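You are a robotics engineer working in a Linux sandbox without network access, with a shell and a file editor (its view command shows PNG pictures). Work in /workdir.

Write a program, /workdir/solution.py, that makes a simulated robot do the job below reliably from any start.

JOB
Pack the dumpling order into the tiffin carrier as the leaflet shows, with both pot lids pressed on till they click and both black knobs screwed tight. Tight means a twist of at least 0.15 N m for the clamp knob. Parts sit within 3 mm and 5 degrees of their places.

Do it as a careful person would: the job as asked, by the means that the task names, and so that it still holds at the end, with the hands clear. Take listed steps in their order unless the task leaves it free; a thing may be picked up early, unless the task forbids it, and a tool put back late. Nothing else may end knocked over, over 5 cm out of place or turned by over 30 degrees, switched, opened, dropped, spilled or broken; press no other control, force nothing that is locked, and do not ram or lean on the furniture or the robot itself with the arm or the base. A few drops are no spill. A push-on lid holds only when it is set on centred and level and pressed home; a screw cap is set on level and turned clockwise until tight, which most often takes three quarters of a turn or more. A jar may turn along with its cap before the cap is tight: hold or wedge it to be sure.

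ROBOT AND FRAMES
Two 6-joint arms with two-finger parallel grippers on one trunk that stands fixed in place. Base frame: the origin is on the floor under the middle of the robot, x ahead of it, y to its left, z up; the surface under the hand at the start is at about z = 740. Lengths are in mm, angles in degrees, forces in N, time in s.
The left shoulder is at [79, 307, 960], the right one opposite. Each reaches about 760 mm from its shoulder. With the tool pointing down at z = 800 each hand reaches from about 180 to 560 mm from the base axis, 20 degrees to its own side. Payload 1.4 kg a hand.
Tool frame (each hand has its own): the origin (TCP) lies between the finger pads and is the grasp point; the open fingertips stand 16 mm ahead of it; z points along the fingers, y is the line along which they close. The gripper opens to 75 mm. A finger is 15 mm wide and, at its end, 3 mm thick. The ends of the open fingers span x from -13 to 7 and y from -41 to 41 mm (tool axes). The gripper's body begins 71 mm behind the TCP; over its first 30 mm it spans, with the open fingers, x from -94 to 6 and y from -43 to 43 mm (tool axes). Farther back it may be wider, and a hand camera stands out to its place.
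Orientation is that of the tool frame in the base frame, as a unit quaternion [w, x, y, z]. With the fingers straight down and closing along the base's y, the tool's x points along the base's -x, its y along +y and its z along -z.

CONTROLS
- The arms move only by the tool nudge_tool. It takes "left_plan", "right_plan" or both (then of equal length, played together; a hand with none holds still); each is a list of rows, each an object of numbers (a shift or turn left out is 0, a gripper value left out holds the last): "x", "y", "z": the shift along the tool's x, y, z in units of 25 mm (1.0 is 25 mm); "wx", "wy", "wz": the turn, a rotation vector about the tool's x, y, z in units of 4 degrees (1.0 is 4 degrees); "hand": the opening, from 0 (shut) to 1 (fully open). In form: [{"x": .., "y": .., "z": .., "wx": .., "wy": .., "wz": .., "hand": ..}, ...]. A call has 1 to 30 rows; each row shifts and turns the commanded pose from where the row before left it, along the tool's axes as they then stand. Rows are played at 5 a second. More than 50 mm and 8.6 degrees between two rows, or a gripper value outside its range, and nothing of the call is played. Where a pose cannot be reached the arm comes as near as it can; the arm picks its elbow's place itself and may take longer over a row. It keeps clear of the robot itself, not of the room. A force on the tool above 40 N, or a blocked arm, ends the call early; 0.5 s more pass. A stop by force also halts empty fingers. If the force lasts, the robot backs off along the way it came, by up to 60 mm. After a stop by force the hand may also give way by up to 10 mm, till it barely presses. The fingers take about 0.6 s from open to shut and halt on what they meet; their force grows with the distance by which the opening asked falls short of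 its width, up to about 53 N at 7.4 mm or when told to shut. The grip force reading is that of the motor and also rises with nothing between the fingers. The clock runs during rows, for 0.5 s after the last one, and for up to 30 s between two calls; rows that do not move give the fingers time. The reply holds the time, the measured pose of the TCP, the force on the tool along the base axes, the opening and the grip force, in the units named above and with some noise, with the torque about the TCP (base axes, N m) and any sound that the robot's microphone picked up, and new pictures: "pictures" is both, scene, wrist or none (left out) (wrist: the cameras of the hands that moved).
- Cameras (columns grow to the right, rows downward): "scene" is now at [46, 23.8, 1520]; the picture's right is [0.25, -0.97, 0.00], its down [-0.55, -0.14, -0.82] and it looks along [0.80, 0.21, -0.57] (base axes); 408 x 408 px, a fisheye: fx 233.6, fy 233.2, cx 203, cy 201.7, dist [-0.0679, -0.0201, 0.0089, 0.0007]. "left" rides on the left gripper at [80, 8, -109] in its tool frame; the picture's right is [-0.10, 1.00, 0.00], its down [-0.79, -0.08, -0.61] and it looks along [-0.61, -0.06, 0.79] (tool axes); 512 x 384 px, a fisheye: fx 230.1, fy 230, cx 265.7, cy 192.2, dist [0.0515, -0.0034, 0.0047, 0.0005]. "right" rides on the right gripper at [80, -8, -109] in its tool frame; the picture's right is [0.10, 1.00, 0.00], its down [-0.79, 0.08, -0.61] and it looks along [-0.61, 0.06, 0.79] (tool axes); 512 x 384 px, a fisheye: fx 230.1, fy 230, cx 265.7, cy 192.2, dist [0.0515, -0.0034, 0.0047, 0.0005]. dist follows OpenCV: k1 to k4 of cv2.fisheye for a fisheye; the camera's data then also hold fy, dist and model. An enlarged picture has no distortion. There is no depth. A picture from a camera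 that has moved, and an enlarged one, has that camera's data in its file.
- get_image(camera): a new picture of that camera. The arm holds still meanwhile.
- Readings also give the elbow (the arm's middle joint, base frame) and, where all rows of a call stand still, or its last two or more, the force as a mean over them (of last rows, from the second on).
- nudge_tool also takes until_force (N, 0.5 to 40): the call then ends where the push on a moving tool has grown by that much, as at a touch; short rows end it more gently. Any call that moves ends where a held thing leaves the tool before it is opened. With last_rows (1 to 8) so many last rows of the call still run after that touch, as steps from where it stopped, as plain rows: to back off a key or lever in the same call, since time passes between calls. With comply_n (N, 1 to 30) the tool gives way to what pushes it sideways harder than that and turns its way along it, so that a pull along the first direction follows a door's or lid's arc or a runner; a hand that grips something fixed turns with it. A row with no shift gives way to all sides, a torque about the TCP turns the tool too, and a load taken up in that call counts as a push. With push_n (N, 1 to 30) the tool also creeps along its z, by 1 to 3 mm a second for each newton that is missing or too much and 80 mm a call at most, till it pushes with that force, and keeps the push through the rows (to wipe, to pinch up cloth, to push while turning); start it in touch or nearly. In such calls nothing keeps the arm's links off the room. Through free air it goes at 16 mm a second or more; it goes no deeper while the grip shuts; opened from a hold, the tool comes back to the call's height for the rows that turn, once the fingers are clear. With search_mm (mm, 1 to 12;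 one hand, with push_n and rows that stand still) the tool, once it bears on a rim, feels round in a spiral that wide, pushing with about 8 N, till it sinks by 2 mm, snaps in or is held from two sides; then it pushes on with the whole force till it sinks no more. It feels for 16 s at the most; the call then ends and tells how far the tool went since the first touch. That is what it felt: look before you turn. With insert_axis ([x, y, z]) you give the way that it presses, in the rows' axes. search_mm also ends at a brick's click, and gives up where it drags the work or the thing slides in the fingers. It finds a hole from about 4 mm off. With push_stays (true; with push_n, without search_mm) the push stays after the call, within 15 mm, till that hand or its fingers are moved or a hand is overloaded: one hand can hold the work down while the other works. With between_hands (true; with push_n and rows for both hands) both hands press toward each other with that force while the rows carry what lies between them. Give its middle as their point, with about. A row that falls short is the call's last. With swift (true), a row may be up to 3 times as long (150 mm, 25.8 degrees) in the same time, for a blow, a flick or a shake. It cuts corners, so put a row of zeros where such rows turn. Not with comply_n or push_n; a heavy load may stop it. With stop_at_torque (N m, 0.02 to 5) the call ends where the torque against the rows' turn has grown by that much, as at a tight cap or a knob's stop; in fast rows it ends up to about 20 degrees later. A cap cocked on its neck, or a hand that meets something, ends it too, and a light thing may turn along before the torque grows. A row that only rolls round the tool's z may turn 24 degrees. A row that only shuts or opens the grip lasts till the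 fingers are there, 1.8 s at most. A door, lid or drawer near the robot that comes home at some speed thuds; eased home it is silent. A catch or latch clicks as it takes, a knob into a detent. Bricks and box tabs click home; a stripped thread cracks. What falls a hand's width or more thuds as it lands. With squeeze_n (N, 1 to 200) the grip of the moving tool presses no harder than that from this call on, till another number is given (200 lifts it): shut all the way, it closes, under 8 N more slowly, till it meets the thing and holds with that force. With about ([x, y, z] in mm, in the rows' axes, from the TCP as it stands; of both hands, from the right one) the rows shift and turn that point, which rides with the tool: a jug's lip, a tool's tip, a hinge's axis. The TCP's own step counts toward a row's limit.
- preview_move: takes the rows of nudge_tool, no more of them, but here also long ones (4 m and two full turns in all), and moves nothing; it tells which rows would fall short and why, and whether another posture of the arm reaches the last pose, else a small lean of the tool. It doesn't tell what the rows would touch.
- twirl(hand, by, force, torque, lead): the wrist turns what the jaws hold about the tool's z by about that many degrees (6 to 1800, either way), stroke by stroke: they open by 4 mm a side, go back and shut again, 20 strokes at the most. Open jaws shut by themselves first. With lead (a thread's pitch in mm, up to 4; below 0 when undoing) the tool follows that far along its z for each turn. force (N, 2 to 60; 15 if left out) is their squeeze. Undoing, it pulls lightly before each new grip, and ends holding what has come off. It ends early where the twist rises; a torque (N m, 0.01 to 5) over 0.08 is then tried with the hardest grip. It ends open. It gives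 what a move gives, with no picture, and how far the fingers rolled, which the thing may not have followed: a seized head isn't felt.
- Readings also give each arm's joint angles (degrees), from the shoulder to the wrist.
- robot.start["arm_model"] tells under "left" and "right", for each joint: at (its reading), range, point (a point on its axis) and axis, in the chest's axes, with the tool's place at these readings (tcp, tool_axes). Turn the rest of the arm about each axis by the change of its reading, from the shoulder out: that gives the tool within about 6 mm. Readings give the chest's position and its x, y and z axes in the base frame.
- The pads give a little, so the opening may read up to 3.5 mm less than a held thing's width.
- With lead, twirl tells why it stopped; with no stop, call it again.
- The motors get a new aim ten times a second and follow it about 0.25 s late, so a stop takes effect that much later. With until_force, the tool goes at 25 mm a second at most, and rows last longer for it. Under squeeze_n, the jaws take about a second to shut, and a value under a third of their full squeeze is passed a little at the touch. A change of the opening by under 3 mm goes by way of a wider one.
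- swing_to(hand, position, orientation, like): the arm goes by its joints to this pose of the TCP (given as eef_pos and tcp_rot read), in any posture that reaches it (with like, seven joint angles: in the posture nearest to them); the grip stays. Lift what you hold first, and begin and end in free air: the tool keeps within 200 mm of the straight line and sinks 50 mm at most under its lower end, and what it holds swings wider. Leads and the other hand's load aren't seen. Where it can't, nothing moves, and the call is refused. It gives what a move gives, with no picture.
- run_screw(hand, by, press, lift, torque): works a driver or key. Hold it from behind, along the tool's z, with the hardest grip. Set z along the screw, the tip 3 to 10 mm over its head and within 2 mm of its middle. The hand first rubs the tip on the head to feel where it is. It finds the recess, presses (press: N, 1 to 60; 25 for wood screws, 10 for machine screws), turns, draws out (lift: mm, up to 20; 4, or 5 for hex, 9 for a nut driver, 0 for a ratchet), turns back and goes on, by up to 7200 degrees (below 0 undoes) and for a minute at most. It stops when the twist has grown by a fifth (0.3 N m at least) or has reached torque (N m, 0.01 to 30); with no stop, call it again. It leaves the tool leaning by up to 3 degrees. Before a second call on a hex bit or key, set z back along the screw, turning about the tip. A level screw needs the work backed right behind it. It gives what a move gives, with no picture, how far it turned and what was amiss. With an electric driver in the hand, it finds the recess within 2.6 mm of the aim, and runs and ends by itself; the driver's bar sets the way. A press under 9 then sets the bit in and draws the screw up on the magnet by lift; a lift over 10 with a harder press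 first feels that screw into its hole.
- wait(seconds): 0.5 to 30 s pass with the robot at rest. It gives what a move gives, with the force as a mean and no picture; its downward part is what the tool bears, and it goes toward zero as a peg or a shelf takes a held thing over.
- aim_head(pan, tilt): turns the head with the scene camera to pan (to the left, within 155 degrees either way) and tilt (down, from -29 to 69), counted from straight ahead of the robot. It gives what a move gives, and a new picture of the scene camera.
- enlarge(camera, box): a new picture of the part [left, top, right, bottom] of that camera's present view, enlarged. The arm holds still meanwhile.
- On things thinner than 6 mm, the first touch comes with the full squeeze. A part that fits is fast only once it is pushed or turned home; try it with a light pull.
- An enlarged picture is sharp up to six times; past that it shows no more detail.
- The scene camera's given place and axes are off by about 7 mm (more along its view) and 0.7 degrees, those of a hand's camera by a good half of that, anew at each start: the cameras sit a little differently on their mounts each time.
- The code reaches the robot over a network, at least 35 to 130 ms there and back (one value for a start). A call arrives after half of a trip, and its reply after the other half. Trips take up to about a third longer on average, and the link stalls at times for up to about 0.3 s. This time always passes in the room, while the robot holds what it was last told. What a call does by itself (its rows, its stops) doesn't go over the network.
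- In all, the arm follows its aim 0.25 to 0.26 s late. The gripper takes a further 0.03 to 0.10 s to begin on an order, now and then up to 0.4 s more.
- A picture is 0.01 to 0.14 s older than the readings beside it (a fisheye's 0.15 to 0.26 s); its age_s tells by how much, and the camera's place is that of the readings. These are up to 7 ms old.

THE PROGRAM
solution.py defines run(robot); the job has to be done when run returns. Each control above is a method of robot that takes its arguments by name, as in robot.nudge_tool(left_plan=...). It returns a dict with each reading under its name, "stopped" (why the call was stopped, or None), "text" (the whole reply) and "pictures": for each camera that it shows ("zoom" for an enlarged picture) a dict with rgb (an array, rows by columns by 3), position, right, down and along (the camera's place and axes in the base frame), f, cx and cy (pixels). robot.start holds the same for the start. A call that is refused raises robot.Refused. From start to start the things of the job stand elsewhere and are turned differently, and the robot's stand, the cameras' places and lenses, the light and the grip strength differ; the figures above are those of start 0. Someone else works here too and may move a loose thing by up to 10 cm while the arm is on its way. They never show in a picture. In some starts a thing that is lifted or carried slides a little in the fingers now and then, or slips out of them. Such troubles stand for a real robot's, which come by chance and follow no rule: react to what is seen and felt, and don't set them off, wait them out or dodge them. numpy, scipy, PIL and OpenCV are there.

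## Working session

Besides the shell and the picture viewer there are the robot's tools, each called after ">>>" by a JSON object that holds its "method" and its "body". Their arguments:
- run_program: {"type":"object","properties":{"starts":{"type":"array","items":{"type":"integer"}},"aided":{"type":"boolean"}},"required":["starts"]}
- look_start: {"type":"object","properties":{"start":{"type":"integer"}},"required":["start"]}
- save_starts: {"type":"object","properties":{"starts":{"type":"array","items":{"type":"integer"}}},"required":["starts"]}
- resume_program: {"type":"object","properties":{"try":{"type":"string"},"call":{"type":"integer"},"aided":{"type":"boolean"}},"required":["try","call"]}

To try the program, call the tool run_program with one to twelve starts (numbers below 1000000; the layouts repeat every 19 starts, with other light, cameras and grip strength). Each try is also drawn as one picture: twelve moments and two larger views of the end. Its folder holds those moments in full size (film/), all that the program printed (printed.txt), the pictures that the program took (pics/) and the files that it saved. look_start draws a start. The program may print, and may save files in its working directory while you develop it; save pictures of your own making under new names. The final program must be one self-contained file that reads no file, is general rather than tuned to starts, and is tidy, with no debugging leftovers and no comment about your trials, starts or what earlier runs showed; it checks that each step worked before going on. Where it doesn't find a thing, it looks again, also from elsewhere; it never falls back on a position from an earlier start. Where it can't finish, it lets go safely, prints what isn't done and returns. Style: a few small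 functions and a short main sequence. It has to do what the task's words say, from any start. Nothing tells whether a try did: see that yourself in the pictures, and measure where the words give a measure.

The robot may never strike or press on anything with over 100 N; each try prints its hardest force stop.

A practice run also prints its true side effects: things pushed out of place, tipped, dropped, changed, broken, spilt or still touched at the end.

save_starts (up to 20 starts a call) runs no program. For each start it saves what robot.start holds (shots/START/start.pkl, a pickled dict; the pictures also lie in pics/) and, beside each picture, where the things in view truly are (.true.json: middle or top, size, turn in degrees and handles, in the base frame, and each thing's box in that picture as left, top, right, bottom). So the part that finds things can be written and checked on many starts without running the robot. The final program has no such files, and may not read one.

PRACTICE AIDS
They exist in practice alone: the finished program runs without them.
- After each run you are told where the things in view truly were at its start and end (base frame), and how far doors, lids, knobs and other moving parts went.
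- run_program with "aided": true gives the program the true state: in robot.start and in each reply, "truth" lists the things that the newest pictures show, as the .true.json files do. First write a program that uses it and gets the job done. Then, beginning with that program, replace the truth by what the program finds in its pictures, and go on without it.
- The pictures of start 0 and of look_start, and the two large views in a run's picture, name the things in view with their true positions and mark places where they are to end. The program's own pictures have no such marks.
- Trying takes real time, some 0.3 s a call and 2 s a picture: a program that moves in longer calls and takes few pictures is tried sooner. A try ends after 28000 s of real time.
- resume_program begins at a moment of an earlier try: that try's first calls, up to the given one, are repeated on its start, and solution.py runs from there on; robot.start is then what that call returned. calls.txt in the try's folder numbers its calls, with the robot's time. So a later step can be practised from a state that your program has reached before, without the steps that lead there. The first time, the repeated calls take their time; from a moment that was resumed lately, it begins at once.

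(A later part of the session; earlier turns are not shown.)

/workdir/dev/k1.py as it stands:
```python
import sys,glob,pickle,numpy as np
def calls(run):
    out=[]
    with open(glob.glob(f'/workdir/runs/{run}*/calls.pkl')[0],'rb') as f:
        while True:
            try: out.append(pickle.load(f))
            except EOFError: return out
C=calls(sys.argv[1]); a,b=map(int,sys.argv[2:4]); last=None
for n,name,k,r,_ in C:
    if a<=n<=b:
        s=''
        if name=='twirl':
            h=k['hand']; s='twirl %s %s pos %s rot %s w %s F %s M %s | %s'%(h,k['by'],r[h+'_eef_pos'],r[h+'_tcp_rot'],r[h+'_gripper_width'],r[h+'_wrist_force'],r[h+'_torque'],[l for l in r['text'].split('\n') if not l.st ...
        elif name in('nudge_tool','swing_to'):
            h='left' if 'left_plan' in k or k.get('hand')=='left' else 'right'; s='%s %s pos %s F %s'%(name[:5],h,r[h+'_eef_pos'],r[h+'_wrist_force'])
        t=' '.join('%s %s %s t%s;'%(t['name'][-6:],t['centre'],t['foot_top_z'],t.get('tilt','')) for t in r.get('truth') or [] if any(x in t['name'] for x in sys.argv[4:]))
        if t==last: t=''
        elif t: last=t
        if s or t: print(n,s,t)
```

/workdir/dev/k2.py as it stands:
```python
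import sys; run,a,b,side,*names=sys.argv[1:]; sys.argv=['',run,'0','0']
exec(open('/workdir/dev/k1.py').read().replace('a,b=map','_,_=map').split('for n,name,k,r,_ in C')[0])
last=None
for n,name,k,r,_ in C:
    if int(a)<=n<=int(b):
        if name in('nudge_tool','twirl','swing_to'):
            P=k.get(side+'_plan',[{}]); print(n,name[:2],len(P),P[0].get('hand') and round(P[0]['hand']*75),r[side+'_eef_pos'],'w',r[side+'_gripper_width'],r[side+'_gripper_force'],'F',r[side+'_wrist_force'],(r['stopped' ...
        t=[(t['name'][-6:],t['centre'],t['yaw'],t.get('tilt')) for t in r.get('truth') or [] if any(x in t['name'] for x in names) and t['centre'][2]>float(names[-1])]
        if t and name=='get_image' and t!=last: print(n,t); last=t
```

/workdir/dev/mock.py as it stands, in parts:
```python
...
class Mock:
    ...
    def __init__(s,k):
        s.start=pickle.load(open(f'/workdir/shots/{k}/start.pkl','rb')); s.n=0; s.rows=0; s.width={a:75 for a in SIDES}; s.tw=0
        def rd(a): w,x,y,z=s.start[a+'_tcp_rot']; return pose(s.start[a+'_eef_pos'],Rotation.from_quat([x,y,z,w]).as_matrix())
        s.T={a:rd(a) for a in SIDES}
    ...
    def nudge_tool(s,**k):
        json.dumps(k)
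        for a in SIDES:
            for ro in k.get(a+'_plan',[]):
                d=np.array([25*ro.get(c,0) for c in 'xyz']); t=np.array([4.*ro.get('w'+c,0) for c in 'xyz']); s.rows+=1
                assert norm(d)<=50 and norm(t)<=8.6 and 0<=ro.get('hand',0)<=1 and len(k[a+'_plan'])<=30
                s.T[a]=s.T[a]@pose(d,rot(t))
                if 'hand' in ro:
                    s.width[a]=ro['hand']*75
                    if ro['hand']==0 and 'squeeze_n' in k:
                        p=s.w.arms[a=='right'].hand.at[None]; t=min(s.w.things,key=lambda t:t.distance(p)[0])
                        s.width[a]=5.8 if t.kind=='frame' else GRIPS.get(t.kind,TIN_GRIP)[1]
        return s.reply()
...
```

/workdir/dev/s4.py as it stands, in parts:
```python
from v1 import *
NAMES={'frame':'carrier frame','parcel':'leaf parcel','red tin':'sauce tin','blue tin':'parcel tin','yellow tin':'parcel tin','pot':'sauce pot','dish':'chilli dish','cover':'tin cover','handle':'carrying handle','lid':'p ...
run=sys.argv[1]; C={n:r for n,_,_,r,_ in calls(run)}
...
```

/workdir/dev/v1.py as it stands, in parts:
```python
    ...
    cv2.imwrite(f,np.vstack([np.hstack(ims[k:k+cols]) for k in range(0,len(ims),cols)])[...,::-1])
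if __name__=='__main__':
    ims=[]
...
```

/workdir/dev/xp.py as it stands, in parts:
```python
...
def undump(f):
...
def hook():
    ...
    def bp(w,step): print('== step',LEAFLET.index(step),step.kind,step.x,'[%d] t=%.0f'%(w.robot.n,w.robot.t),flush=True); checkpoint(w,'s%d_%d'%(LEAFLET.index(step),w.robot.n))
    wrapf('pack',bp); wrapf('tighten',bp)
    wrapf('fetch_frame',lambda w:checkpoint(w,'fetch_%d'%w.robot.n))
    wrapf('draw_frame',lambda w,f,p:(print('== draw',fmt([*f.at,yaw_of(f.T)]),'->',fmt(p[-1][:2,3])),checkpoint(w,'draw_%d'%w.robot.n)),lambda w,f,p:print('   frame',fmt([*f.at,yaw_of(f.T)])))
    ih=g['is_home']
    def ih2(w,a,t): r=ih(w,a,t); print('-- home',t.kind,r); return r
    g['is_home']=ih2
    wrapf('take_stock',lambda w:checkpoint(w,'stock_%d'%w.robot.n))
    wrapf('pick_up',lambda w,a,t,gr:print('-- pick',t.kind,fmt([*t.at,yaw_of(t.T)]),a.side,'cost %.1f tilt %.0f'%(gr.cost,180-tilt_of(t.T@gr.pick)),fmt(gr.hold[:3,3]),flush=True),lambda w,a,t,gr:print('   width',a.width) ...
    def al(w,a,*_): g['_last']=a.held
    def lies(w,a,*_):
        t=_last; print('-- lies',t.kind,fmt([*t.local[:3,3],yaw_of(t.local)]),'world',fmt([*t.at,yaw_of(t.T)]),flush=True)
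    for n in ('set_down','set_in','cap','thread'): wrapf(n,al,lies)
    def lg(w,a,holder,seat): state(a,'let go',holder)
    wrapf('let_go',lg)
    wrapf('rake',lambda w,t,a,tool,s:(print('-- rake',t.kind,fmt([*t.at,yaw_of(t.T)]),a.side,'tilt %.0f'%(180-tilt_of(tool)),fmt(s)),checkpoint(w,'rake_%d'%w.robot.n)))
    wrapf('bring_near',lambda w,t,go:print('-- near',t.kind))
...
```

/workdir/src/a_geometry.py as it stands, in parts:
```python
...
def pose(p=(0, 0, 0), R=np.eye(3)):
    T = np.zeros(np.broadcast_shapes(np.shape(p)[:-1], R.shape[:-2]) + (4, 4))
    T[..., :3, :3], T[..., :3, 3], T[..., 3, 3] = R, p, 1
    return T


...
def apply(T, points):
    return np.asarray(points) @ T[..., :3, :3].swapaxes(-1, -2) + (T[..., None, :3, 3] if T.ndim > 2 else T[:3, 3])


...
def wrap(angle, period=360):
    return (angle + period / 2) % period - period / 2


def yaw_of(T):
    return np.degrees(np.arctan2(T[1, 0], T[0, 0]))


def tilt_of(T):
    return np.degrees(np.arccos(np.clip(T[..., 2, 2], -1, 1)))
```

View /workdir/pics/a.png

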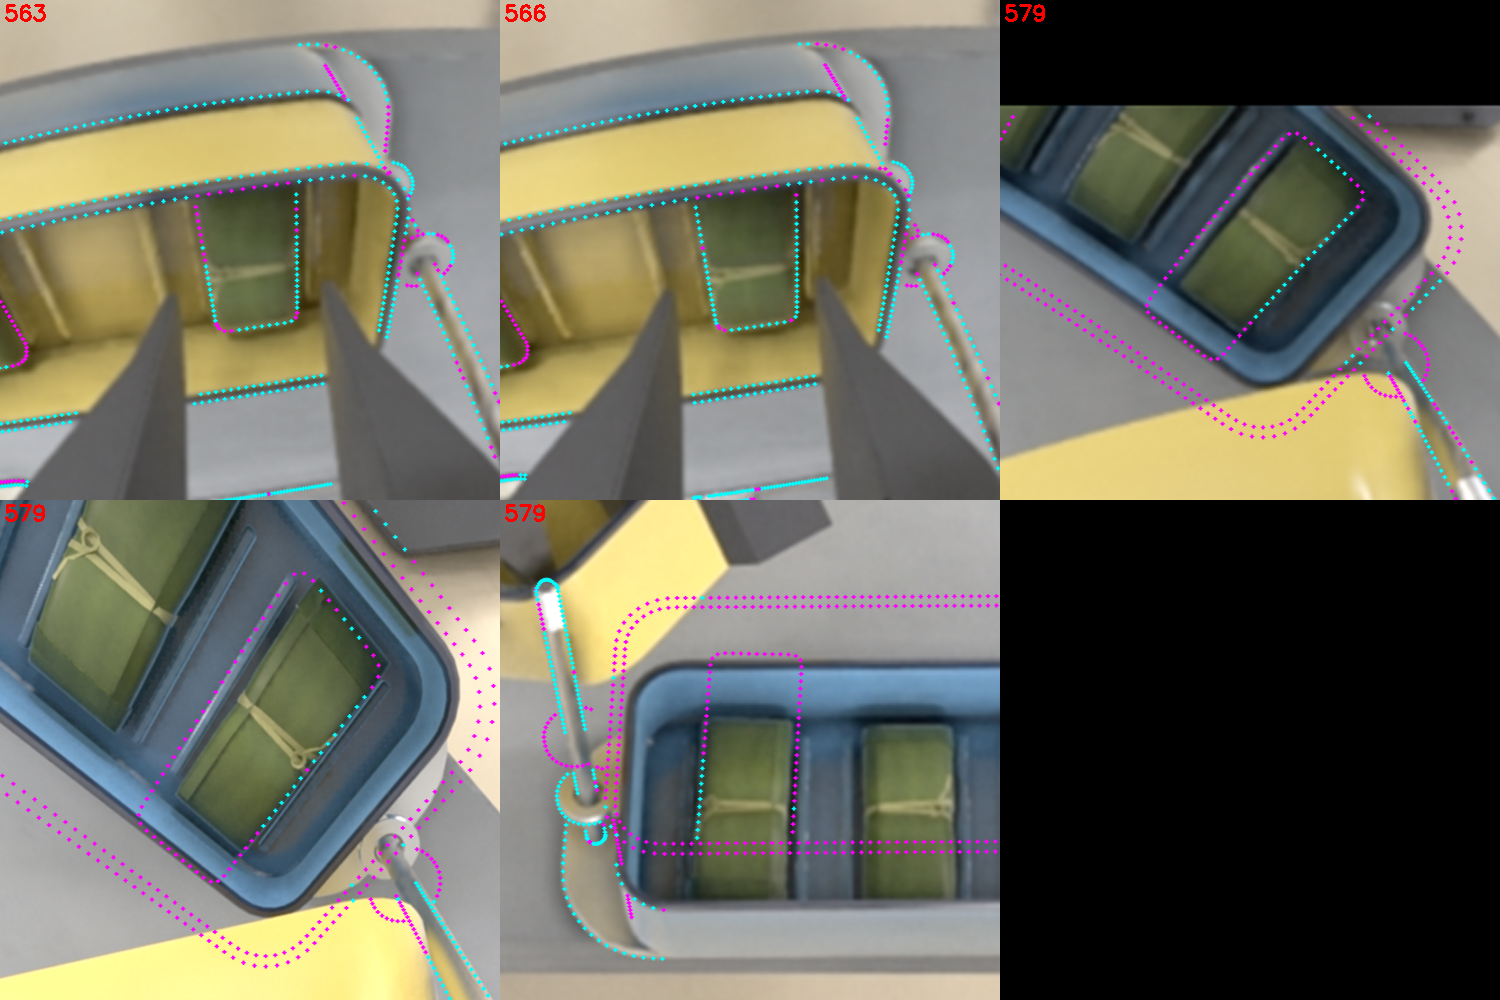

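```bash
cd /workdir && sed -n '/== step 16/,$p' runs/027_start21/log.txt | cut -c1-200 | grep -v "^    arrive" | grep -v "align_check" | head -90; grep -h "is_home" runs/02[5-7]*/log.txt | cut -c1-150 | sed 's/LOW.*//'
```

```text
== step 16 knob -96.0 [1072] t=1646
-- pick knob [429.3 -410.0 740.0 45.0] right cost 0.0 tilt 0 [0.0 0.0 19.5]
[1074] reach_for_see 0.64 r [1.1 -0.2 2.6 -0.1 -0.4 -0.1] | knob 1.00 [0.1 1.7 -0.0 -0.0 0.0 -0.0] LOW cover 0.20/115 LOW handle 0.03/151
[1079] reach_for_see 0.65 r [0.2 0.0 0.5 -0.0 0.1 0.0] | knob 1.00 [0.2 0.1 -0.0 -0.0 0.0 -0.0] LOW cover 0.17/106 LOW handle 0.00/83
[1083] pick_up_check_held 0.62 r [-0.2 0.6 -0.1 -0.1 -0.0 0.1] | pads 1.00 [-0.3 0.1 -1.0 -0.0 0.0 -0.0] LOW cover 0.16/115 LOW handle 0.04/140
   width 24.7
[1104] thread_check_held 0.66 r [-0.3 -0.4 -0.0 -0.0 -0.1 -0.1] | pads 0.75 [-0.4 0.6 -1.9 -0.1 -0.0 -0.0]
[1121] thread_check_held 0.65 r [-0.1 -0.4 0.2 0.1 -0.2 -0.2] | pads 0.60 [0.8 0.6 -3.7 -0.0 0.2 0.0]
    let go [1122] hand [369.4 -98.2 894.3] F [-1.3, -1.6, 0.2] M [0.23, -0.27, -0.01] w 24.7 [-97.1 0.9 138.5] tilt 0.3
[1127] ih2_is_home 0.65 r [-0.1 0.8 0.0 -0.0 0.4 0.5] | knob 0.51 [-0.1 0.3 1.7 -0.0 -0.0 -0.0]
-- home knob True
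-- lies knob [-96.0 0.0 138.5 45.0] world [370.4 -98.1 878.5 134.8]
== step 17 knob 96.0 [1127] t=1722
-- pick knob [338.2 -163.6 740.0 0.2] right cost 1.3 tilt 20 [-3.8 0.0 20.9]
[1130] reach_for_see 0.79 r [0.8 0.1 0.4 0.4 -0.3 0.0] | knob 0.85 [-0.0 -0.7 -0.0 -0.0 0.0 -0.0]
[1133] reach_for_see 0.68 r [0.6 0.1 0.5 -0.1 0.3 0.2] | knob 0.88 [0.0 -0.4 -0.0 -0.0 0.0 0.0] LOW handle 0.23/55
[1137] pick_up_check_held 0.71 r [-1.2 -0.5 0.3 -0.0 -0.5 -0.4] | pads 1.00 [1.9 0.1 0.3 -0.0 20.3 -0.0]
   width 24.4
[1156] thread_check_held 0.62 r [-0.8 0.3 -0.4 -0.4 0.4 0.2] | pads 0.94 [1.9 0.5 0.1 -0.2 19.6 -0.0]
    let go [1157] hand [370.5 93.1 900.9] F [0.4, 0.3, -0.2] M [0.02, 0.05, -0.06] w 24.4 [96.7 -1.2 139.3] tilt 0.2
[1162] ih2_is_home 0.63 r [0.8 -0.0 -0.8 -0.1 0.2 -0.1] | knob 0.79 [0.2 -0.1 0.9 0.0 -0.0 -0.0]
-- home knob True
-- lies knob [96.0 0.0 138.5 -60.0] world [370.8 93.8 878.5 29.9]
== step 18 knob 96.0 [1162] t=1774
[1166] reach_for_see 0.60 l [1.3 1.3 -0.8 0.2 1.4 0.1] | knob 0.62 [-0.0 -0.0 -0.0 0.0 -0.0 -0.0]
[1169] reach_for_see 0.59 l [-0.3 -0.7 0.1 0.1 0.3 -0.2] | knob 0.64 [-0.0 -0.0 0.3 0.0 -0.0 -0.0]
   twirl (600.0, False) 39.8 [374.0 95.6 894.5] ['fingers rolled: 600.0', 'strokes: 5']
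[1175] reach_for_see 0.60 l [-0.7 -1.3 -0.3 -0.1 0.1 -0.1] | knob 0.60 [-0.0 -0.0 0.4 0.0 -0.0 -0.0]
[1177] reach_for_see 0.61 l [-0.2 0.4 0.3 0.0 -0.0 0.1] | knob 0.64 [-0.0 -0.0 -0.1 0.0 -0.0 -0.0]
   twirl (600.0, False) 38.6 [373.6 94.0 897.1] ['fingers rolled: 600.0', 'strokes: 5']
== step 19 knob -96.0 [1182] t=1894
[1186] reach_for_see 0.53 r [0.8 -0.5 1.7 0.3 1.2 -0.3] | knob 0.52 [-0.0 0.0 0.9 -0.0 -0.0 0.0] LOW yellow tin 0.15/28
[1189] reach_for_see 0.51 r [-0.2 -0.2 0.8 -0.2 -0.1 -0.0] | knob 0.50 [-0.0 0.0 -0.1 -0.0 -0.0 0.0] LOW frame 0.24/40
   [1191] stopped: the twist at the wrist rose to the torque asked for
   twirl (467.0, True) 38.6 [370.8 -100.5 885.7] ['fingers rolled: 467.0', 'strokes: 6', 'stopped: the twist at the wrist rose to the torque asked for']
[1195] reach_for_see 0.55 r [-0.5 -0.1 -0.6 0.1 -0.4 0.0] | knob 0.57 [-0.0 0.0 0.6 -0.0 -0.0 0.0]
[1197] reach_for_see 0.58 r [-0.5 0.5 0.2 0.0 -0.3 0.1] | knob 0.53 [-0.0 0.0 -0.0 0.0 -0.0 0.0]
   [1201] stopped: the twist at the wrist rose to the torque asked for
   twirl (467.0, True) 38.9 [370.6 -98.4 886.5] ['fingers rolled: 467.0', 'strokes: 5', 'stopped: the twist at the wrist rose to the torque asked for']
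[1205] reach_for_see 0.60 r [0.1 -0.3 -0.3 0.0 -0.2 -0.0] | knob 0.63 [-0.0 0.0 0.6 -0.0 -0.0 0.0]
[1208] reach_for_see 0.62 r [0.0 -0.3 1.0 0.2 -0.5 -0.0] | knob 0.69 [-0.0 -0.0 -0.3 0.0 -0.0 0.0]
   [1210] stopped: the twist at the wrist rose to the torque asked for
   twirl (247.0, True) 39.9 [370.1 -99.6 889.2] ['fingers rolled: 247.0', 'strokes: 4', 'stopped: the twist at the wrist rose to the torque asked for']
[1214] reach_for_see 0.63 r [0.2 -0.0 -1.2 -0.1 0.0 0.1] | knob 0.60 [0.0 -0.0 0.1 0.0 0.0 0.0]
[1216] reach_for_see 0.61 r [0.1 -0.1 0.2 0.0 -0.0 0.0] | knob 0.62 [0.0 -0.0 -0.1 0.0 0.0 0.0] LOW handle 0.20/116
   [1219] stopped: the twist at the wrist rose to the torque asked for
   twirl (305.0, True) 39.0 [370.6 -97.8 886.9] ['fingers rolled: 305.0', 'strokes: 4', 'stopped: the twist at the wrist rose to the torque asked for']
[1223] reach_for_see 0.60 r [0.3 0.3 -0.0 0.0 0.2 0.1] | knob 0.43 [0.0 0.0 0.8 -0.0 0.0 0.0]
[1225] reach_for_see 0.61 r [0.1 0.1 0.2 -0.1 0.1 -0.0] | knob 0.43 [0.0 0.0 -0.0 -0.0 0.0 0.0]
   [1227] stopped: the twist at the wrist rose to the torque asked for
   twirl (304.0, True) 39.9 [371.4 -95.4 887.8] ['fingers rolled: 304.0', 'strokes: 4', 'stopped: the twist at the wrist rose to the torque asked for']
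[1231] reach_for_see 0.59 r [0.3 -0.1 0.0 0.1 0.1 0.0] | knob 0.45 [0.0 0.0 0.7 -0.0 0.0 0.0]
[1233] reach_for_see 0.57 r [-0.1 0.2 0.1 -0.1 -0.0 0.0] | knob 0.50 [-0.0 -0.0 -0.3 0.0 -0.0 0.0] LOW handle 0.22/110
   [1235] stopped: the twist at the wrist rose to the torque asked for
   twirl (225.0, True) 39.9 [370.0 -100.3 888.8] ['fingers rolled: 225.0', 'strokes: 4', 'stopped: the twist at the wrist rose to the torque asked for']
Setback [1237] the knob doesn't come tight ['tighten', 'screw']
[1251] survey 19 {}
== step 19 knob -96.0 [1251] t=2213
[1253] reach_for_see 0.61 r [-0.6 0.6 0.0 -0.1 0.1 -0.4] | knob 0.52 [-0.0 0.0 0.1 -0.0 -0.0 0.0]
[1255] reach_for_see 0.61 r [-0.5 -0.4 -0.0 0.1 -0.2 0.1] | knob 0.45 [0.0 0.0 -0.0 -0.0 0.0 0.0]
   [1257] stopped: the twist at the wrist rose to the torque asked for
   twirl (24.0, True) 75.0 [369.1 -98.5 891.7] ['fingers rolled: 24.0', 'strokes: 2', 'stopped: the twist at the wrist rose to the torque asked for']
== step 20 knob 96.0 [1259] t=2255
[1264] reach_for_see 0.67 l [0.3 1.5 0.6 -0.1 -0.8 0.1] | knob 0.71 [-0.0 -0.0 0.6 0.0 -0.0 -0.0] LOW yellow tin 0.04/27
[1266] reach_for_see 0.73 l [-1.1 -0.1 -0.2 -0.3 -1.1 0.1] | knob 0.83 [-0.0 0.0 -0.7 -0.0 0.0 0.0]
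   twirl (600.0, False) 38.6 [376.4 93.7 890.8] ['fingers rolled: 600.0', 'strokes: 5']
[1273] reach_for_see 0.65 l [-0.5 -1.8 0.8 0.7 0.8 -0.2] | knob 0.79 [0.0 0.0 -0.2 -0.0 0.0 0.0]
[1275] reach_for_see 0.71 l [-0.3 0.4 -0.6 -0.3 -0.6 -0.1] | knob 0.79 [0.0 0.0 -0.3 -0.0 0.0 -0.0]
   [1278] stopped: the twist at the wrist rose to the torque asked for
   twirl (161.0, True) 38.6 [371.2 96.0 890.7] ['fingers rolled: 161.0', 'strokes: 4', 'stopped: the twist at the wrist rose to the torque asked for']
[1282] reach_for_see 0.66 l [1.0 1.1 1.1 0.3 0.6 0.4] | knob 0.79 [0.0 -0.0 -0.5 0.0 0.0 0.0]
[1284] reach_for_see 0.70 l [-0.3 0.4 -0.9 -0.3 -0.7 0.0] | knob 0.74 [0.0 0.0 -0.3 -0.0 0.0 0.0]
   [1286] stopped: the twist at the wrist rose to the torque asked for
   twirl (18.0, True) 39.6 [369.9 96.5 891.0] ['fingers rolled: 18.0', 'strokes: 2', 'stopped: the twist at the wrist rose to the torque asked for']
! open []
t=2393 calls 1292
   blue tin [370.6 -1.9 747.0 -90.4] [0.0 0.0 7.0 180.0]
   yellow tin [370.6 -1.9 783.0 -90.4] [0.0 0.0 43.0 180.0]
   red tin [370.6 -1.9 819.0 -90.4] [0.0 0.0 79.0 180.0]
   cover [370.6 -1.9 855.0 -90.4] [0.0 0.0 115.0 180.0]
   parcel [371.2 48.0 751.0 -1.3] [-49.8 0.1 4.0 89.2]
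   parcel [370.3 -2.6 751.0 -0.4] [0.7 -0.3 4.0 90.0]
   parcel [369.3 -51.5 751.0 179.5] [49.6 -1.0 4.0 -90.1]
   parcel [371.5 48.2 787.0 -1.2] [-50.0 0.5 4.0 89.2]
   parcel [370.1 -52.3 787.0 -0.6] [50.5 -0.2 4.0 89.8]
   parcel [370.5 -0.7 787.0 -1.6] [-1.2 -0.2 4.0 88.8]
   pot [370.3 52.8 823.0 149.6] [-54.7 -0.7 4.0 -120.0]
   pot [369.3 -56.5 823.0 89.6] [54.6 -1.0 4.0 180.0]
   dish [370.5 -2.0 823.0 -45.4] [0.1 -0.2 4.0 45.0]
   lid [368.4 50.8 839.0 -45.4] [-52.6 -2.6 20.0 45.0]
[244] ih2_is_home 0.70 l [1.0 0.5 -1.7 -0.1 -0.1 -0.3] | blue tin 0.70 [-0.6 0.1 0.6 0.5 -0.1 -0.4]
[370] ih2_is_home 0.73 r [-1.1 1.2 -1.5 -0.1 -0.3 0.2] | yellow tin 0.85 [0.8 0.8 0.5 0.5 0.1 -0.2]
[516] ih2_is_home 0.71 l [0.0 0.1 0.2 -0.0 0.0 -0.1] | red tin 0.80 [0.0 -0.3 0.4 -0.2 0.7 -0.3]
[707] ih2_is_home 0.74 r [-0.6 1.0 -0.8 -0.1 -0.1 0.2] | cover 0.75 [0.1 -0.6 1.6 0.2 -0.3 0.3]
[818] ih2_is_home 0.72 r [0.5 -0.4 -0.1 -0.2 -0.3 -0.3] | handle 0.82 [0.4 0.2 2.1 -0.7 0.1 -0.2]
[851] ih2_is_home 0.67 r [0.0 0.5 -0.9 -0.3 0.3 -0.1] | knob 0.34 [0.2 0.2 -5.9 -0.0 0.0 -0.0]
[899] ih2_is_home 0.74 r [0.6 0.3 -1.1 -0.4 -0.1 0.1] | knob 0.63 [-0.4 0.3 0.5 -0.0 -0.0 -0.0]
[925] ih2_is_home 0.73 r [0.7 -0.2 -0.6 -0.0 0.0 -0.0] | knob 0.88 [0.2 0.0 0.3 -0.0 -0.0 -0.0]
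[211] ih2_is_home 0.68 l [2.9 -1.4 -1.4 -0.3 0.2 -0.7] | blue tin 0.84 [-0.1 -2.6 -2.7 0.2 0.2 -0.6]
[321] ih2_is_home 0.82 r [-0.2 1.1 -3.2 0.1 -0.4 0.2] | yellow tin 0.91 [0.2 -0.6 -0.3 -0.1 0.1 0.0]
[234] ih2_is_home 0.75 l [0.8 -1.6 -1.7 -0.0 -0.3 -0.4] | blue tin 0.80 [-0.6 0.0 0.5 0.6 -0.0 -0.4]
[361] ih2_is_home 0.76 r [-1.6 2.2 -1.9 0.1 -0.3 0.1] | yellow tin 0.87 [1.1 0.1 -0.2 0.5 0.3 0.2] 
[231] ih2_is_home 0.69 l [-0.9 -1.6 -1.6 -0.0 -0.4 -0.2] | blue tin 0.73 [0.1 0.0 0.6 -0.0 -0.1 -0.1]
[207] ih2_is_home 0.70 l [1.7 0.2 -1.0 -0.1 -0.1 -0.3] | blue tin 0.66 [1.2 0.3 2.2 -0.5 -0.6 -0.4]
[333] ih2_is_home 0.76 r [0.1 -0.3 3.3 -0.2 0.5 0.1] | yellow tin 0.89 [-0.1 0.5 3.6 0.5 0.6 0.3]
[386] ih2_is_home 0.77 r [-2.2 1.6 -1.7 -0.1 -0.3 0.3] | yellow tin 0.84 [0.6 0.0 -0.1 0.0 0.3 -0.6] 
[189] ih2_is_home 0.67 l [-3.0 -1.6 0.9 -0.1 0.2 -0.0] | blue tin 0.81 [-0.2 0.5 -0.6 0.1 -0.6 0.4]
[542] ih2_is_home 0.74 r [-0.6 0.8 0.9 -0.1 0.0 0.3] | yellow tin 0.85 [1.0 0.5 0.5 1.2 0.2 0.0]
[660] ih2_is_home 0.71 l [0.4 0.1 1.3 0.0 0.2 0.2] | red tin 0.78 [-1.2 -0.7 -1.6 -0.6 -0.5 0.4]
[927] ih2_is_home 0.74 r [-1.6 1.0 -0.6 -0.9 -0.4 0.6] | cover 0.91 [-0.1 -0.3 0.3 -0.7 -0.0 0.5]
[1072] ih2_is_home 0.65 r [0.4 -0.8 0.9 0.3 -0.0 -0.1] | handle 0.62 [-1.8 1.9 -0.7 -0.6 0.3 -0.5]
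[1127] ih2_is_home 0.65 r [-0.1 0.8 0.0 -0.0 0.4 0.5] | knob 0.51 [-0.1 0.3 1.7 -0.0 -0.0 -0.0]
[1162] ih2_is_home 0.63 r [0.8 -0.0 -0.8 -0.1 0.2 -0.1] | knob 0.79 [0.2 -0.1 0.9 0.0 -0.0 -0.0]
```

```bash
cd /workdir/dev && python3 k2.py 027_start21 272 365 right leaf 750 | cut -c1-150 | grep -v "None \[[0-9.]*, [-0-9.]*, 8[2-9]" | head -70; sed -n '/== step 2 /,/== step 3/p' ../runs/027_start21/log.txt | cut -c1-170 | grep -v "arrive\|reach_for_see" | head -40
```

```text
272 nu 1 None [368.4, -299.7, 1272.6] w 30.4 0.1 F [-0.2, -0.1, -0.3]  
273 nu 1 None [368.4, -299.7, 1272.6] w 30.4 0.1 F [-0.6, 0.3, 0.5]  
274 nu 1 None [368.4, -299.7, 1272.6] w 30.4 0.0 F [-0.2, 0.2, 0.8]  
275 nu 1 None [368.4, -299.7, 1272.6] w 30.4 0.0 F [0.5, -0.2, 0.7]  
276 [('parcel', [369.0, 47.0, 759.0], 179.0, 0), ('parcel', [365.0, -55.0, 759.0], -1.0, 0)]
279 nu 1 None [368.4, -299.7, 1272.6] w 30.4 0.1 F [0.8, -0.2, 0.2]  
281 nu 1 None [368.4, -299.7, 1272.6] w 30.4 0.1 F [-0.3, -0.4, -0.1]  
282 nu 1 None [368.4, -299.7, 1272.6] w 30.4 0.1 F [0.9, 0.3, 0.1]  
283 nu 1 None [368.3, -299.7, 1272.6] w 30.4 0.2 F [-0.4, 0.8, 0.0]  
284 nu 1 None [368.3, -299.7, 1272.6] w 30.4 0.0 F [-0.2, 0.9, 0.1]  
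286 nu 1 None [368.3, -299.7, 1272.6] w 30.4 0.0 F [-0.2, -0.6, 0.3]  
287 nu 1 None [368.3, -299.7, 1272.6] w 30.4 0.1 F [0.2, -0.7, 0.6]  
288 nu 1 None [368.3, -299.7, 1272.6] w 30.4 0.0 F [0.0, 0.1, -0.1]  
289 nu 1 None [368.3, -299.7, 1272.6] w 30.4 0.1 F [-0.6, 0.2, 0.1]  
290 nu 1 None [368.3, -299.7, 1272.6] w 30.4 0.1 F [-0.4, -0.2, 0.7]  
291 nu 1 None [368.3, -299.7, 1272.6] w 30.4 0.0 F [-0.7, -0.1, -0.3]  
292 nu 1 None [368.3, -299.7, 1272.6] w 30.4 0.0 F [0.2, -0.2, 0.0]  
293 nu 1 None [368.3, -299.7, 1272.6] w 30.4 0.0 F [0.4, 1.2, 0.4]  
294 nu 1 None [368.3, -299.7, 1272.6] w 30.4 0.1 F [-0.5, -0.1, -0.4]  
295 nu 1 None [368.3, -299.7, 1272.6] w 30.4 0.1 F [-0.1, 0.0, -0.2]  
296 [('parcel', [369.0, 47.0, 759.0], 179.0, 0), ('parcel', [367.0, -52.0, 759.0], 0.0, 0)]
299 nu 1 None [368.3, -299.7, 1272.6] w 30.4 0.1 F [0.2, 0.6, 0.2]  
301 nu 1 None [368.3, -299.7, 1272.6] w 30.4 0.1 F [0.0, 1.4, -0.3]  
303 nu 1 None [368.3, -299.7, 1272.6] w 30.4 0.1 F [0.2, -0.2, 0.6]  
304 nu 1 None [368.3, -299.7, 1272.6] w 30.4 0.1 F [-0.2, 0.5, -1.2]  
305 nu 1 None [368.3, -299.7, 1272.6] w 30.4 0.0 F [0.2, 0.2, -0.6]  
306 nu 1 None [368.3, -299.7, 1272.6] w 30.4 0.0 F [1.0, -0.3, -0.1]  
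307 nu 1 None [368.3, -299.7, 1272.6] w 30.4 0.0 F [0.1, -0.3, 0.0]  
308 nu 1 None [368.3, -299.7, 1272.6] w 30.4 0.0 F [-0.2, -0.7, -0.9]  
309 nu 1 None [368.3, -299.7, 1272.6] w 30.4 0.0 F [0.6, -0.7, 0.3]  
310 nu 1 None [368.3, -299.7, 1272.6] w 30.4 0.1 F [0.1, 0.8, 0.1]  
311 nu 1 None [368.2, -299.7, 1272.6] w 30.4 0.1 F [0.3, -0.1, 0.2]  
312 [('parcel', [369.0, 47.0, 759.0], 179.0, 0), ('parcel', [369.0, -54.0, 759.0], 0.0, 0)]
315 nu 1 None [368.2, -299.7, 1272.6] w 30.4 0.0 F [-0.4, -0.7, 0.0]  
317 nu 1 None [368.2, -299.7, 1272.6] w 30.4 0.1 F [-0.1, -0.3, -0.2]  
318 nu 1 None [368.2, -299.7, 1272.6] w 30.4 0.2 F [0.2, 0.6, -0.8]  
320 nu 1 None [368.2, -299.7, 1272.6] w 30.4 0.1 F [-0.2, 0.1, 0.5]  
321 nu 1 None [368.2, -299.7, 1272.6] w 30.4 0.1 F [0.9, 0.5, -0.1]  
322 nu 1 None [368.2, -299.7, 1272.6] w 30.4 0.0 F [0.2, -0.3, 0.1]  
323 nu 1 None [368.2, -299.7, 1272.6] w 30.4 0.1 F [0.0, 0.2, 0.0]  
324 nu 1 None [368.2, -299.7, 1272.6] w 30.4 0.0 F [-0.4, 0.9, 0.1]  
325 nu 1 None [368.2, -299.7, 1272.6] w 30.4 0.1 F [-0.4, 0.0, 0.6]  
326 nu 1 None [368.2, -299.7, 1272.6] w 30.4 0.1 F [-1.1, 0.3, -0.1]  
327 nu 1 None [368.2, -299.7, 1272.6] w 30.4 0.2 F [-0.1, 0.4, 0.0]  
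328 [('parcel', [369.0, 47.0, 759.0], 179.0, 0), ('parcel', [365.0, -53.0, 759.0], 0.0, 0)]
331 nu 1 None [368.2, -299.7, 1272.6] w 30.4 0.1 F [-0.2, 1.3, -0.3]  
332 nu 1 None [368.2, -299.7, 1272.6] w 30.4 0.1 F [-0.3, 0.7, 0.1]  
333 sw 1 None [368.2, -299.6, 1272.6] w 30.4 0.1 F [0.9, -1.0, -1.1]  
334 sw 1 None [368.2, -299.7, 1272.6] w 30.4 0.0 F [-0.3, -0.5, 0.0]  
345 sw 1 None [368.2, -299.7, 1272.6] w 30.4 0.1 F [0.7, 0.0, 0.3]  
346 nu 27 39 [376.8, -50.5, 799.9] w 39.4 0.1 F [-0.3, 0.7, 0.1]  
348 nu 7 None [375.9, -49.2, 800.0] w 39.4 0.0 F [-1.0, -0.4, -0.2]  
349 nu 6 None [377.4, -49.4, 800.6] w 39.4 0.1 F [-0.1, -0.6, 0.8]  
351 nu 6 None [372.4, -49.3, 783.7] w 39.4 0.1 F [1.7, 0.1, 3.2]  
352 nu 6 None [371.4, -50.8, 783.4] w 39.4 0.2 F [0.6, -1.3, 4.7]  
353 nu 6 None [371.0, -50.5, 783.0] w 39.4 0.6 F [0.1, -0.3, 6.1]  
354 nu 2 0.0 [366.5, -49.0, 779.8] w 21.4 4.8 F [3.4, 2.6, 4.6]  
355 nu 7 None [368.5, -47.4, 815.6] w 21.4 5.1 F [0.2, 0.6, -1.6]  
356 [('parcel', [369.0, 47.0, 759.0], 179.0, 0), ('parcel', [367.0, -50.0, 794.0], 0.0, 1)]
358 [('parcel', [369.0, 47.0, 759.0], 179.0, 0), ('parcel', [368.0, -55.0, 828.0], 0.0, 6)]
359 nu 9 None [366.0, -53.2, 786.5] w 21.4 5.1 F [0.3, 0.9, 0.5]  
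360 nu 6 None [366.9, -51.5, 788.2] w 21.4 5.6 F [-0.1, 0.5, 1.4]  
361 nu 6 None [368.5, -50.2, 792.0] w 21.4 5.1 F [-0.9, -0.1, -0.2]  
362 nu 6 None [366.4, -50.8, 787.3] w 21.4 4.5 F [-1.2, 0.3, -0.4]  
363 [('parcel', [369.0, 47.0, 759.0], 179.0, 0), ('parcel', [367.0, -54.0, 766.0], -1.0, 7)]
364 sw 1 None [366.5, -50.8, 787.3] w 21.4 5.0 F [-1.1, -0.4, 0.0]  
365 nu 2 0.0 [366.5, -50.7, 787.4] w 21.4 5.0 F [-0.8, -0.4, 0.3]  
== step 2 parcel 49.5 [253] t=430
-- pick parcel [394.2 299.9 740.0 180.0] left cost 0.0 tilt 0 [0.0 0.0 23.5]
[261] pick_up_check_held 0.67 l [0.3 0.7 -0.1 0.0 -0.2 0.1] | pads 0.89 [-0.2 -0.5 -1.3 0.1 0.3 -0.4]
   width 22.1
[263] align_check_held 0.62 l [-0.1 0.7 -0.2 0.1 0.1 0.0] | pads 0.70 [0.0 -0.8 0.0 0.1 0.9 -0.6]
[268] align_check_held 0.60 l [0.8 0.6 -0.7 -0.2 0.0 0.1] | pads 0.62 [0.0 -0.4 -0.1 0.1 1.0 -0.5] LOW parcel 0.15/63 LOW lid 0.22/70
[271] align_check_held 0.60 l [0.1 0.3 0.0 0.0 0.1 -0.0] | pads 0.68 [0.0 -0.0 -0.2 -0.0 0.7 -0.4] LOW parcel 0.14/63
    let go [272] hand [368.4 -46.9 772.0] F [-0.3, 1.0, 0.5] M [0.01, 0.01, 0.0] w 22.2 [49.0 -2.1 1.8] tilt 5.7
[278] set_in_look_down 0.73 l [-1.9 -2.6 -0.0 -0.0 0.1 -0.1] | parcel 0.60 [1.2 -3.3 -0.0 0.0 0.0 -0.4]
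    let go [292] hand [370.2 -46.5 773.2] F [-1.2, 1.1, 1.1] M [0.04, 0.0, -0.01] w 24.2 [49.4 -1.2 4.4] tilt 0.1
[298] set_in_look_down 0.72 l [-1.5 -2.6 0.3 0.1 0.4 -0.2] | parcel 0.55 [-2.1 -1.7 -0.0 0.0 -0.0 0.1]
    let go [308] hand [370.6 -48.3 773.4] F [0.2, 1.2, 2.7] M [0.02, -0.05, -0.03] w 23.9 [48.9 -0.2 3.6] tilt 0.2
[314] set_in_look_down 0.71 l [-0.9 -2.6 0.3 0.2 0.4 -0.1] | parcel 0.56 [0.1 3.6 -0.0 0.0 -0.0 0.0]
    let go [324] hand [366.1 -47.7 772.5] F [0.1, -0.1, 2.0] M [-0.02, 0.0, 0.0] w 23.7 [48.7 -0.6 3.8] tilt 0.2
[330] set_in_look_down 0.71 l [-1.2 -2.8 0.6 0.2 0.5 -0.1] | parcel 0.57 [-1.6 -3.8 -0.0 0.0 -0.0 0.1] LOW parcel 0.23/162
Setback [330] the parcel is off its place ['pack', 'set_in']
[344] survey 19 {}
== step 2 parcel 49.5 [344] t=563
-- pick parcel [366.6 -49.5 751.0 179.9] right cost 0.6 tilt 20 [-3.8 0.0 24.9]
[356] pick_up_check_held 0.66 r [0.4 0.4 -0.2 -0.0 0.1 -0.2] | pads 0.67 [0.1 -0.3 2.6 0.1 -20.0 -0.0] LOW parcel 0.11/80
   width 21.4
[358] align_check_held 0.66 r [0.3 0.2 0.3 0.1 0.1 -0.0] | pads 0.83 [-0.0 -0.2 3.1 0.1 -19.2 -0.3] LOW parcel 0.21/80 LOW pot 0.22/90
[363] align_check_held 0.60 r [0.0 -0.2 0.1 -0.0 -0.1 0.1] | pads 0.34 [-0.2 -0.2 3.7 0.1 -18.8 -0.3] LOW parcel 0.07/80
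Setback [363] the parcel has shifted in the fingers ['set_in', 'align', 'check_held']
[367] withdraw_lay_down 0.68 r [-0.3 0.9 -0.4 -0.1 0.0 0.0] | pads 0.98 [-1.1 -0.3 -1.2 0.2 -11.9 -0.6] LOW parcel 0.20/80 LOW pot 0.24/90
[369] set_down_check_held 0.85 r [-1.3 -0.4 -1.5 -0.3 -0.9 -0.3] | pads 0.99 [-1.1 0.0 -1.4 0.1 -12.2 -0.6]
    let go [371] hand [453.9 -80.4 767.0] F [0.9, 0.6, -0.1] M [-0.04, -0.03, -0.01] w 21.4 [453.9 -82.7 743.2] tilt 0.2
[374] set_down_see 0.83 r [0.0 -0.5 -0.7 0.0 -0.2 0.1] | parcel 0.88 [-0.3 0.0 -0.0 -0.0 -0.0 -0.6]
-- lies parcel [453.7 -84.0 740.0 -90.6] world [453.7 -84.0 740.0 -90.6]
[387] survey 19 {}
== step 2 parcel 49.5 [387] t=628
-- pick parcel [454.8 -83.0 740.0 -90.4] right cost 0.2 tilt 10 [-1.9 0.0 24.5]
[398] pick_up_check_held 0.85 r [-1.0 1.8 -0.5 -0.0 -0.2 0.2] | pads 0.92 [-1.6 0.2 -2.6 -0.1 -8.3 0.2]
   width 24.1
[400] align_check_held 0.68 r [1.3 0.1 2.7 0.3 0.1 -0.2] | pads 0.93 [-1.4 0.1 -2.4 -0.0 -7.7 0.2] LOW parcel 0.24/80
[403] align_check_held 0.66 r [-1.1 0.6 -0.7 -0.1 0.1 0.1] | pads 0.37 [-1.6 -0.0 -0.8 -0.0 -7.4 0.2] LOW parcel 0.08/59
[408] align_check_held 0.65 r [0.1 -0.5 0.1 -0.1 -0.0 0.2] | pads 0.54 [-1.7 0.1 0.8 -0.1 -6.3 0.3] LOW parcel 0.08/59
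[411] align_check_held 0.67 r [0.7 -0.5 0.1 0.1 0.0 -0.2] | pads 0.60 [-1.5 0.1 -1.5 -0.0 -7.1 0.2] LOW parcel 0.06/59
[413] align_check_held 0.66 r [-0.5 0.7 -0.1 0.0 0.1 0.2] | pads 0.50 [-1.7 0.1 0.5 -0.0 -6.4 0.1] LOW parcel 0.07/59
    let go [415] hand [371.7 -50.3 774.9] F [-0.3, -0.9, 1.2] M [-0.02, 0.05, -0.02] w 24.1 [49.3 -1.3 2.9] tilt 5.1
```

```bash
cd /workdir/dev && export OMP_NUM_THREADS=1 OPENBLAS_NUM_THREADS=1; cat > s8.py <<'EOF'
from v1 import *
def rd(r,s): w,x,y,z=r[s+'_tcp_rot']; return pose(r[s+'_eef_pos'],Rotation.from_quat([x,y,z,w]).as_matrix())
def cases():
  for run in sorted(glob.glob('/workdir/runs/02[14-9]_*')):
    fs=sorted(glob.glob(run+'/*.look'))
    if not fs: continue
    CC=calls(os.path.basename(run)); C={n:r for n,_,_,r,_ in CC}; K={n:k for n,_,k,_,_ in CC}
    for i,f in enumerate(fs):
        if 'pick_up_check_held' not in f or 'reach_for_see' not in fs[i-1]: continue
        j=i
        while j+1<len(fs) and 'align_check' in fs[j+1]: j+=1
        if j==i: continue
        d=pickle.load(open(f,'rb'))
        idx=[k for k,t in enumerate(d['things']) if t[2]][0]
        if d['things'][idx][0]!='parcel': continue
        side=['left','right'][[a[2] for a in d['arms']].index(True)]
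        n0,n1,n2=(int(os.path.basename(fs[k])[:4]) for k in (i-1,i,j))
        v0,t0,_,h0=undump(fs[i-1]); v1,t1,hid1,h1=undump(f); v2,t2,hid,h2=undump(fs[j])
        g=[n for n in range(n0,n1) if 'squeeze_n' in K[n]][0]
        hg=h0.T@inv(rd(C[n0],side))@rd(C[g],side); P0=inv(hg)@t0[idx].T
        tin=max([t for t in t2 if 'tin' in t.kind and t.par=='frame'],key=lambda t:t.at[2]); p=t2[idx]
        T=C[n2].get('truth') or []
        tt=[t for t in T if 'parcel tin' in t['name'] and norm(t['centre']-tin.at-(0,0,18))<14]
        tp=[t for t in T if 'leaf parcel' in t['name'] and norm(t['centre']-p.at-(0,0,8.5))<16]
        if not tt or not tp: continue
        R=rot(0,0,wrap(tt[0]['yaw']-yaw_of(tin.T),180)+yaw_of(tin.T))
        true=(np.array(tp[0]['centre'])-tt[0]['centre'])@R+(0,0,18)
        yield os.path.basename(run)[4:],n2,P0,h2,p,tin,true,tp[0],C[g][side+'_gripper_width'],C[n2][side+'_gripper_width'],t0[idx],(v1,t1,hid1,h1,idx),(v2,t2,hid)
if __name__=='__main__':
  E=[]
  for run,n2,P0,h2,p,tin,true,tp,wg,w2,p0,*_ in cases():
    c=lambda T:apply(inv(tin.T)@T,(0,0,8.5))
    s=np.sign((inv(tin.T)@h2.T)[1,0])
    e1,e2=(c(p.T)-true)*(1,s,1),(c(h2.T@P0)-true)*(1,s,1); E.append([*e1,*e2])
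    print(run,n2,tin.kind[:3],'z0 %.0f'%p0.at[2],'pitch %.0f'%np.degrees(np.arcsin(P0[0,2])),'askew %.0f'%np.degrees(np.arcsin(P0[1,0])),'w',wg,w2,'fit',fmt(e1),'pre',fmt(e2),'tilt %.0f'%tilt_of(p.T),tp['tilt'])
  E=np.array(E); print(E.mean(0),E.std(0))
EOF
python3 s8.py
```

```text
Traceback (most recent call last):
  File "/workdir/dev/s8.py", line 31, in <module>
    for run,n2,P0,h2,p,tin,true,tp,wg,w2,p0,*_ in cases():
                                                  ~~~~~^^
  File "/workdir/dev/s8.py", line 20, in cases
    hg=h0.T@inv(rd(C[n0],side))@rd(C[g],side); P0=inv(hg)@t0[idx].T
                ~~^^^^^^^^^^^^
  File "/workdir/dev/s8.py", line 2, in rd
    def rd(r,s): w,x,y,z=r[s+'_tcp_rot']; return pose(r[s+'_eef_pos'],Rotation.from_quat([x,y,z,w]).as_matrix())
                         ~^^^^^^^^^^^^^^
KeyError: 'right_tcp_rot'
```

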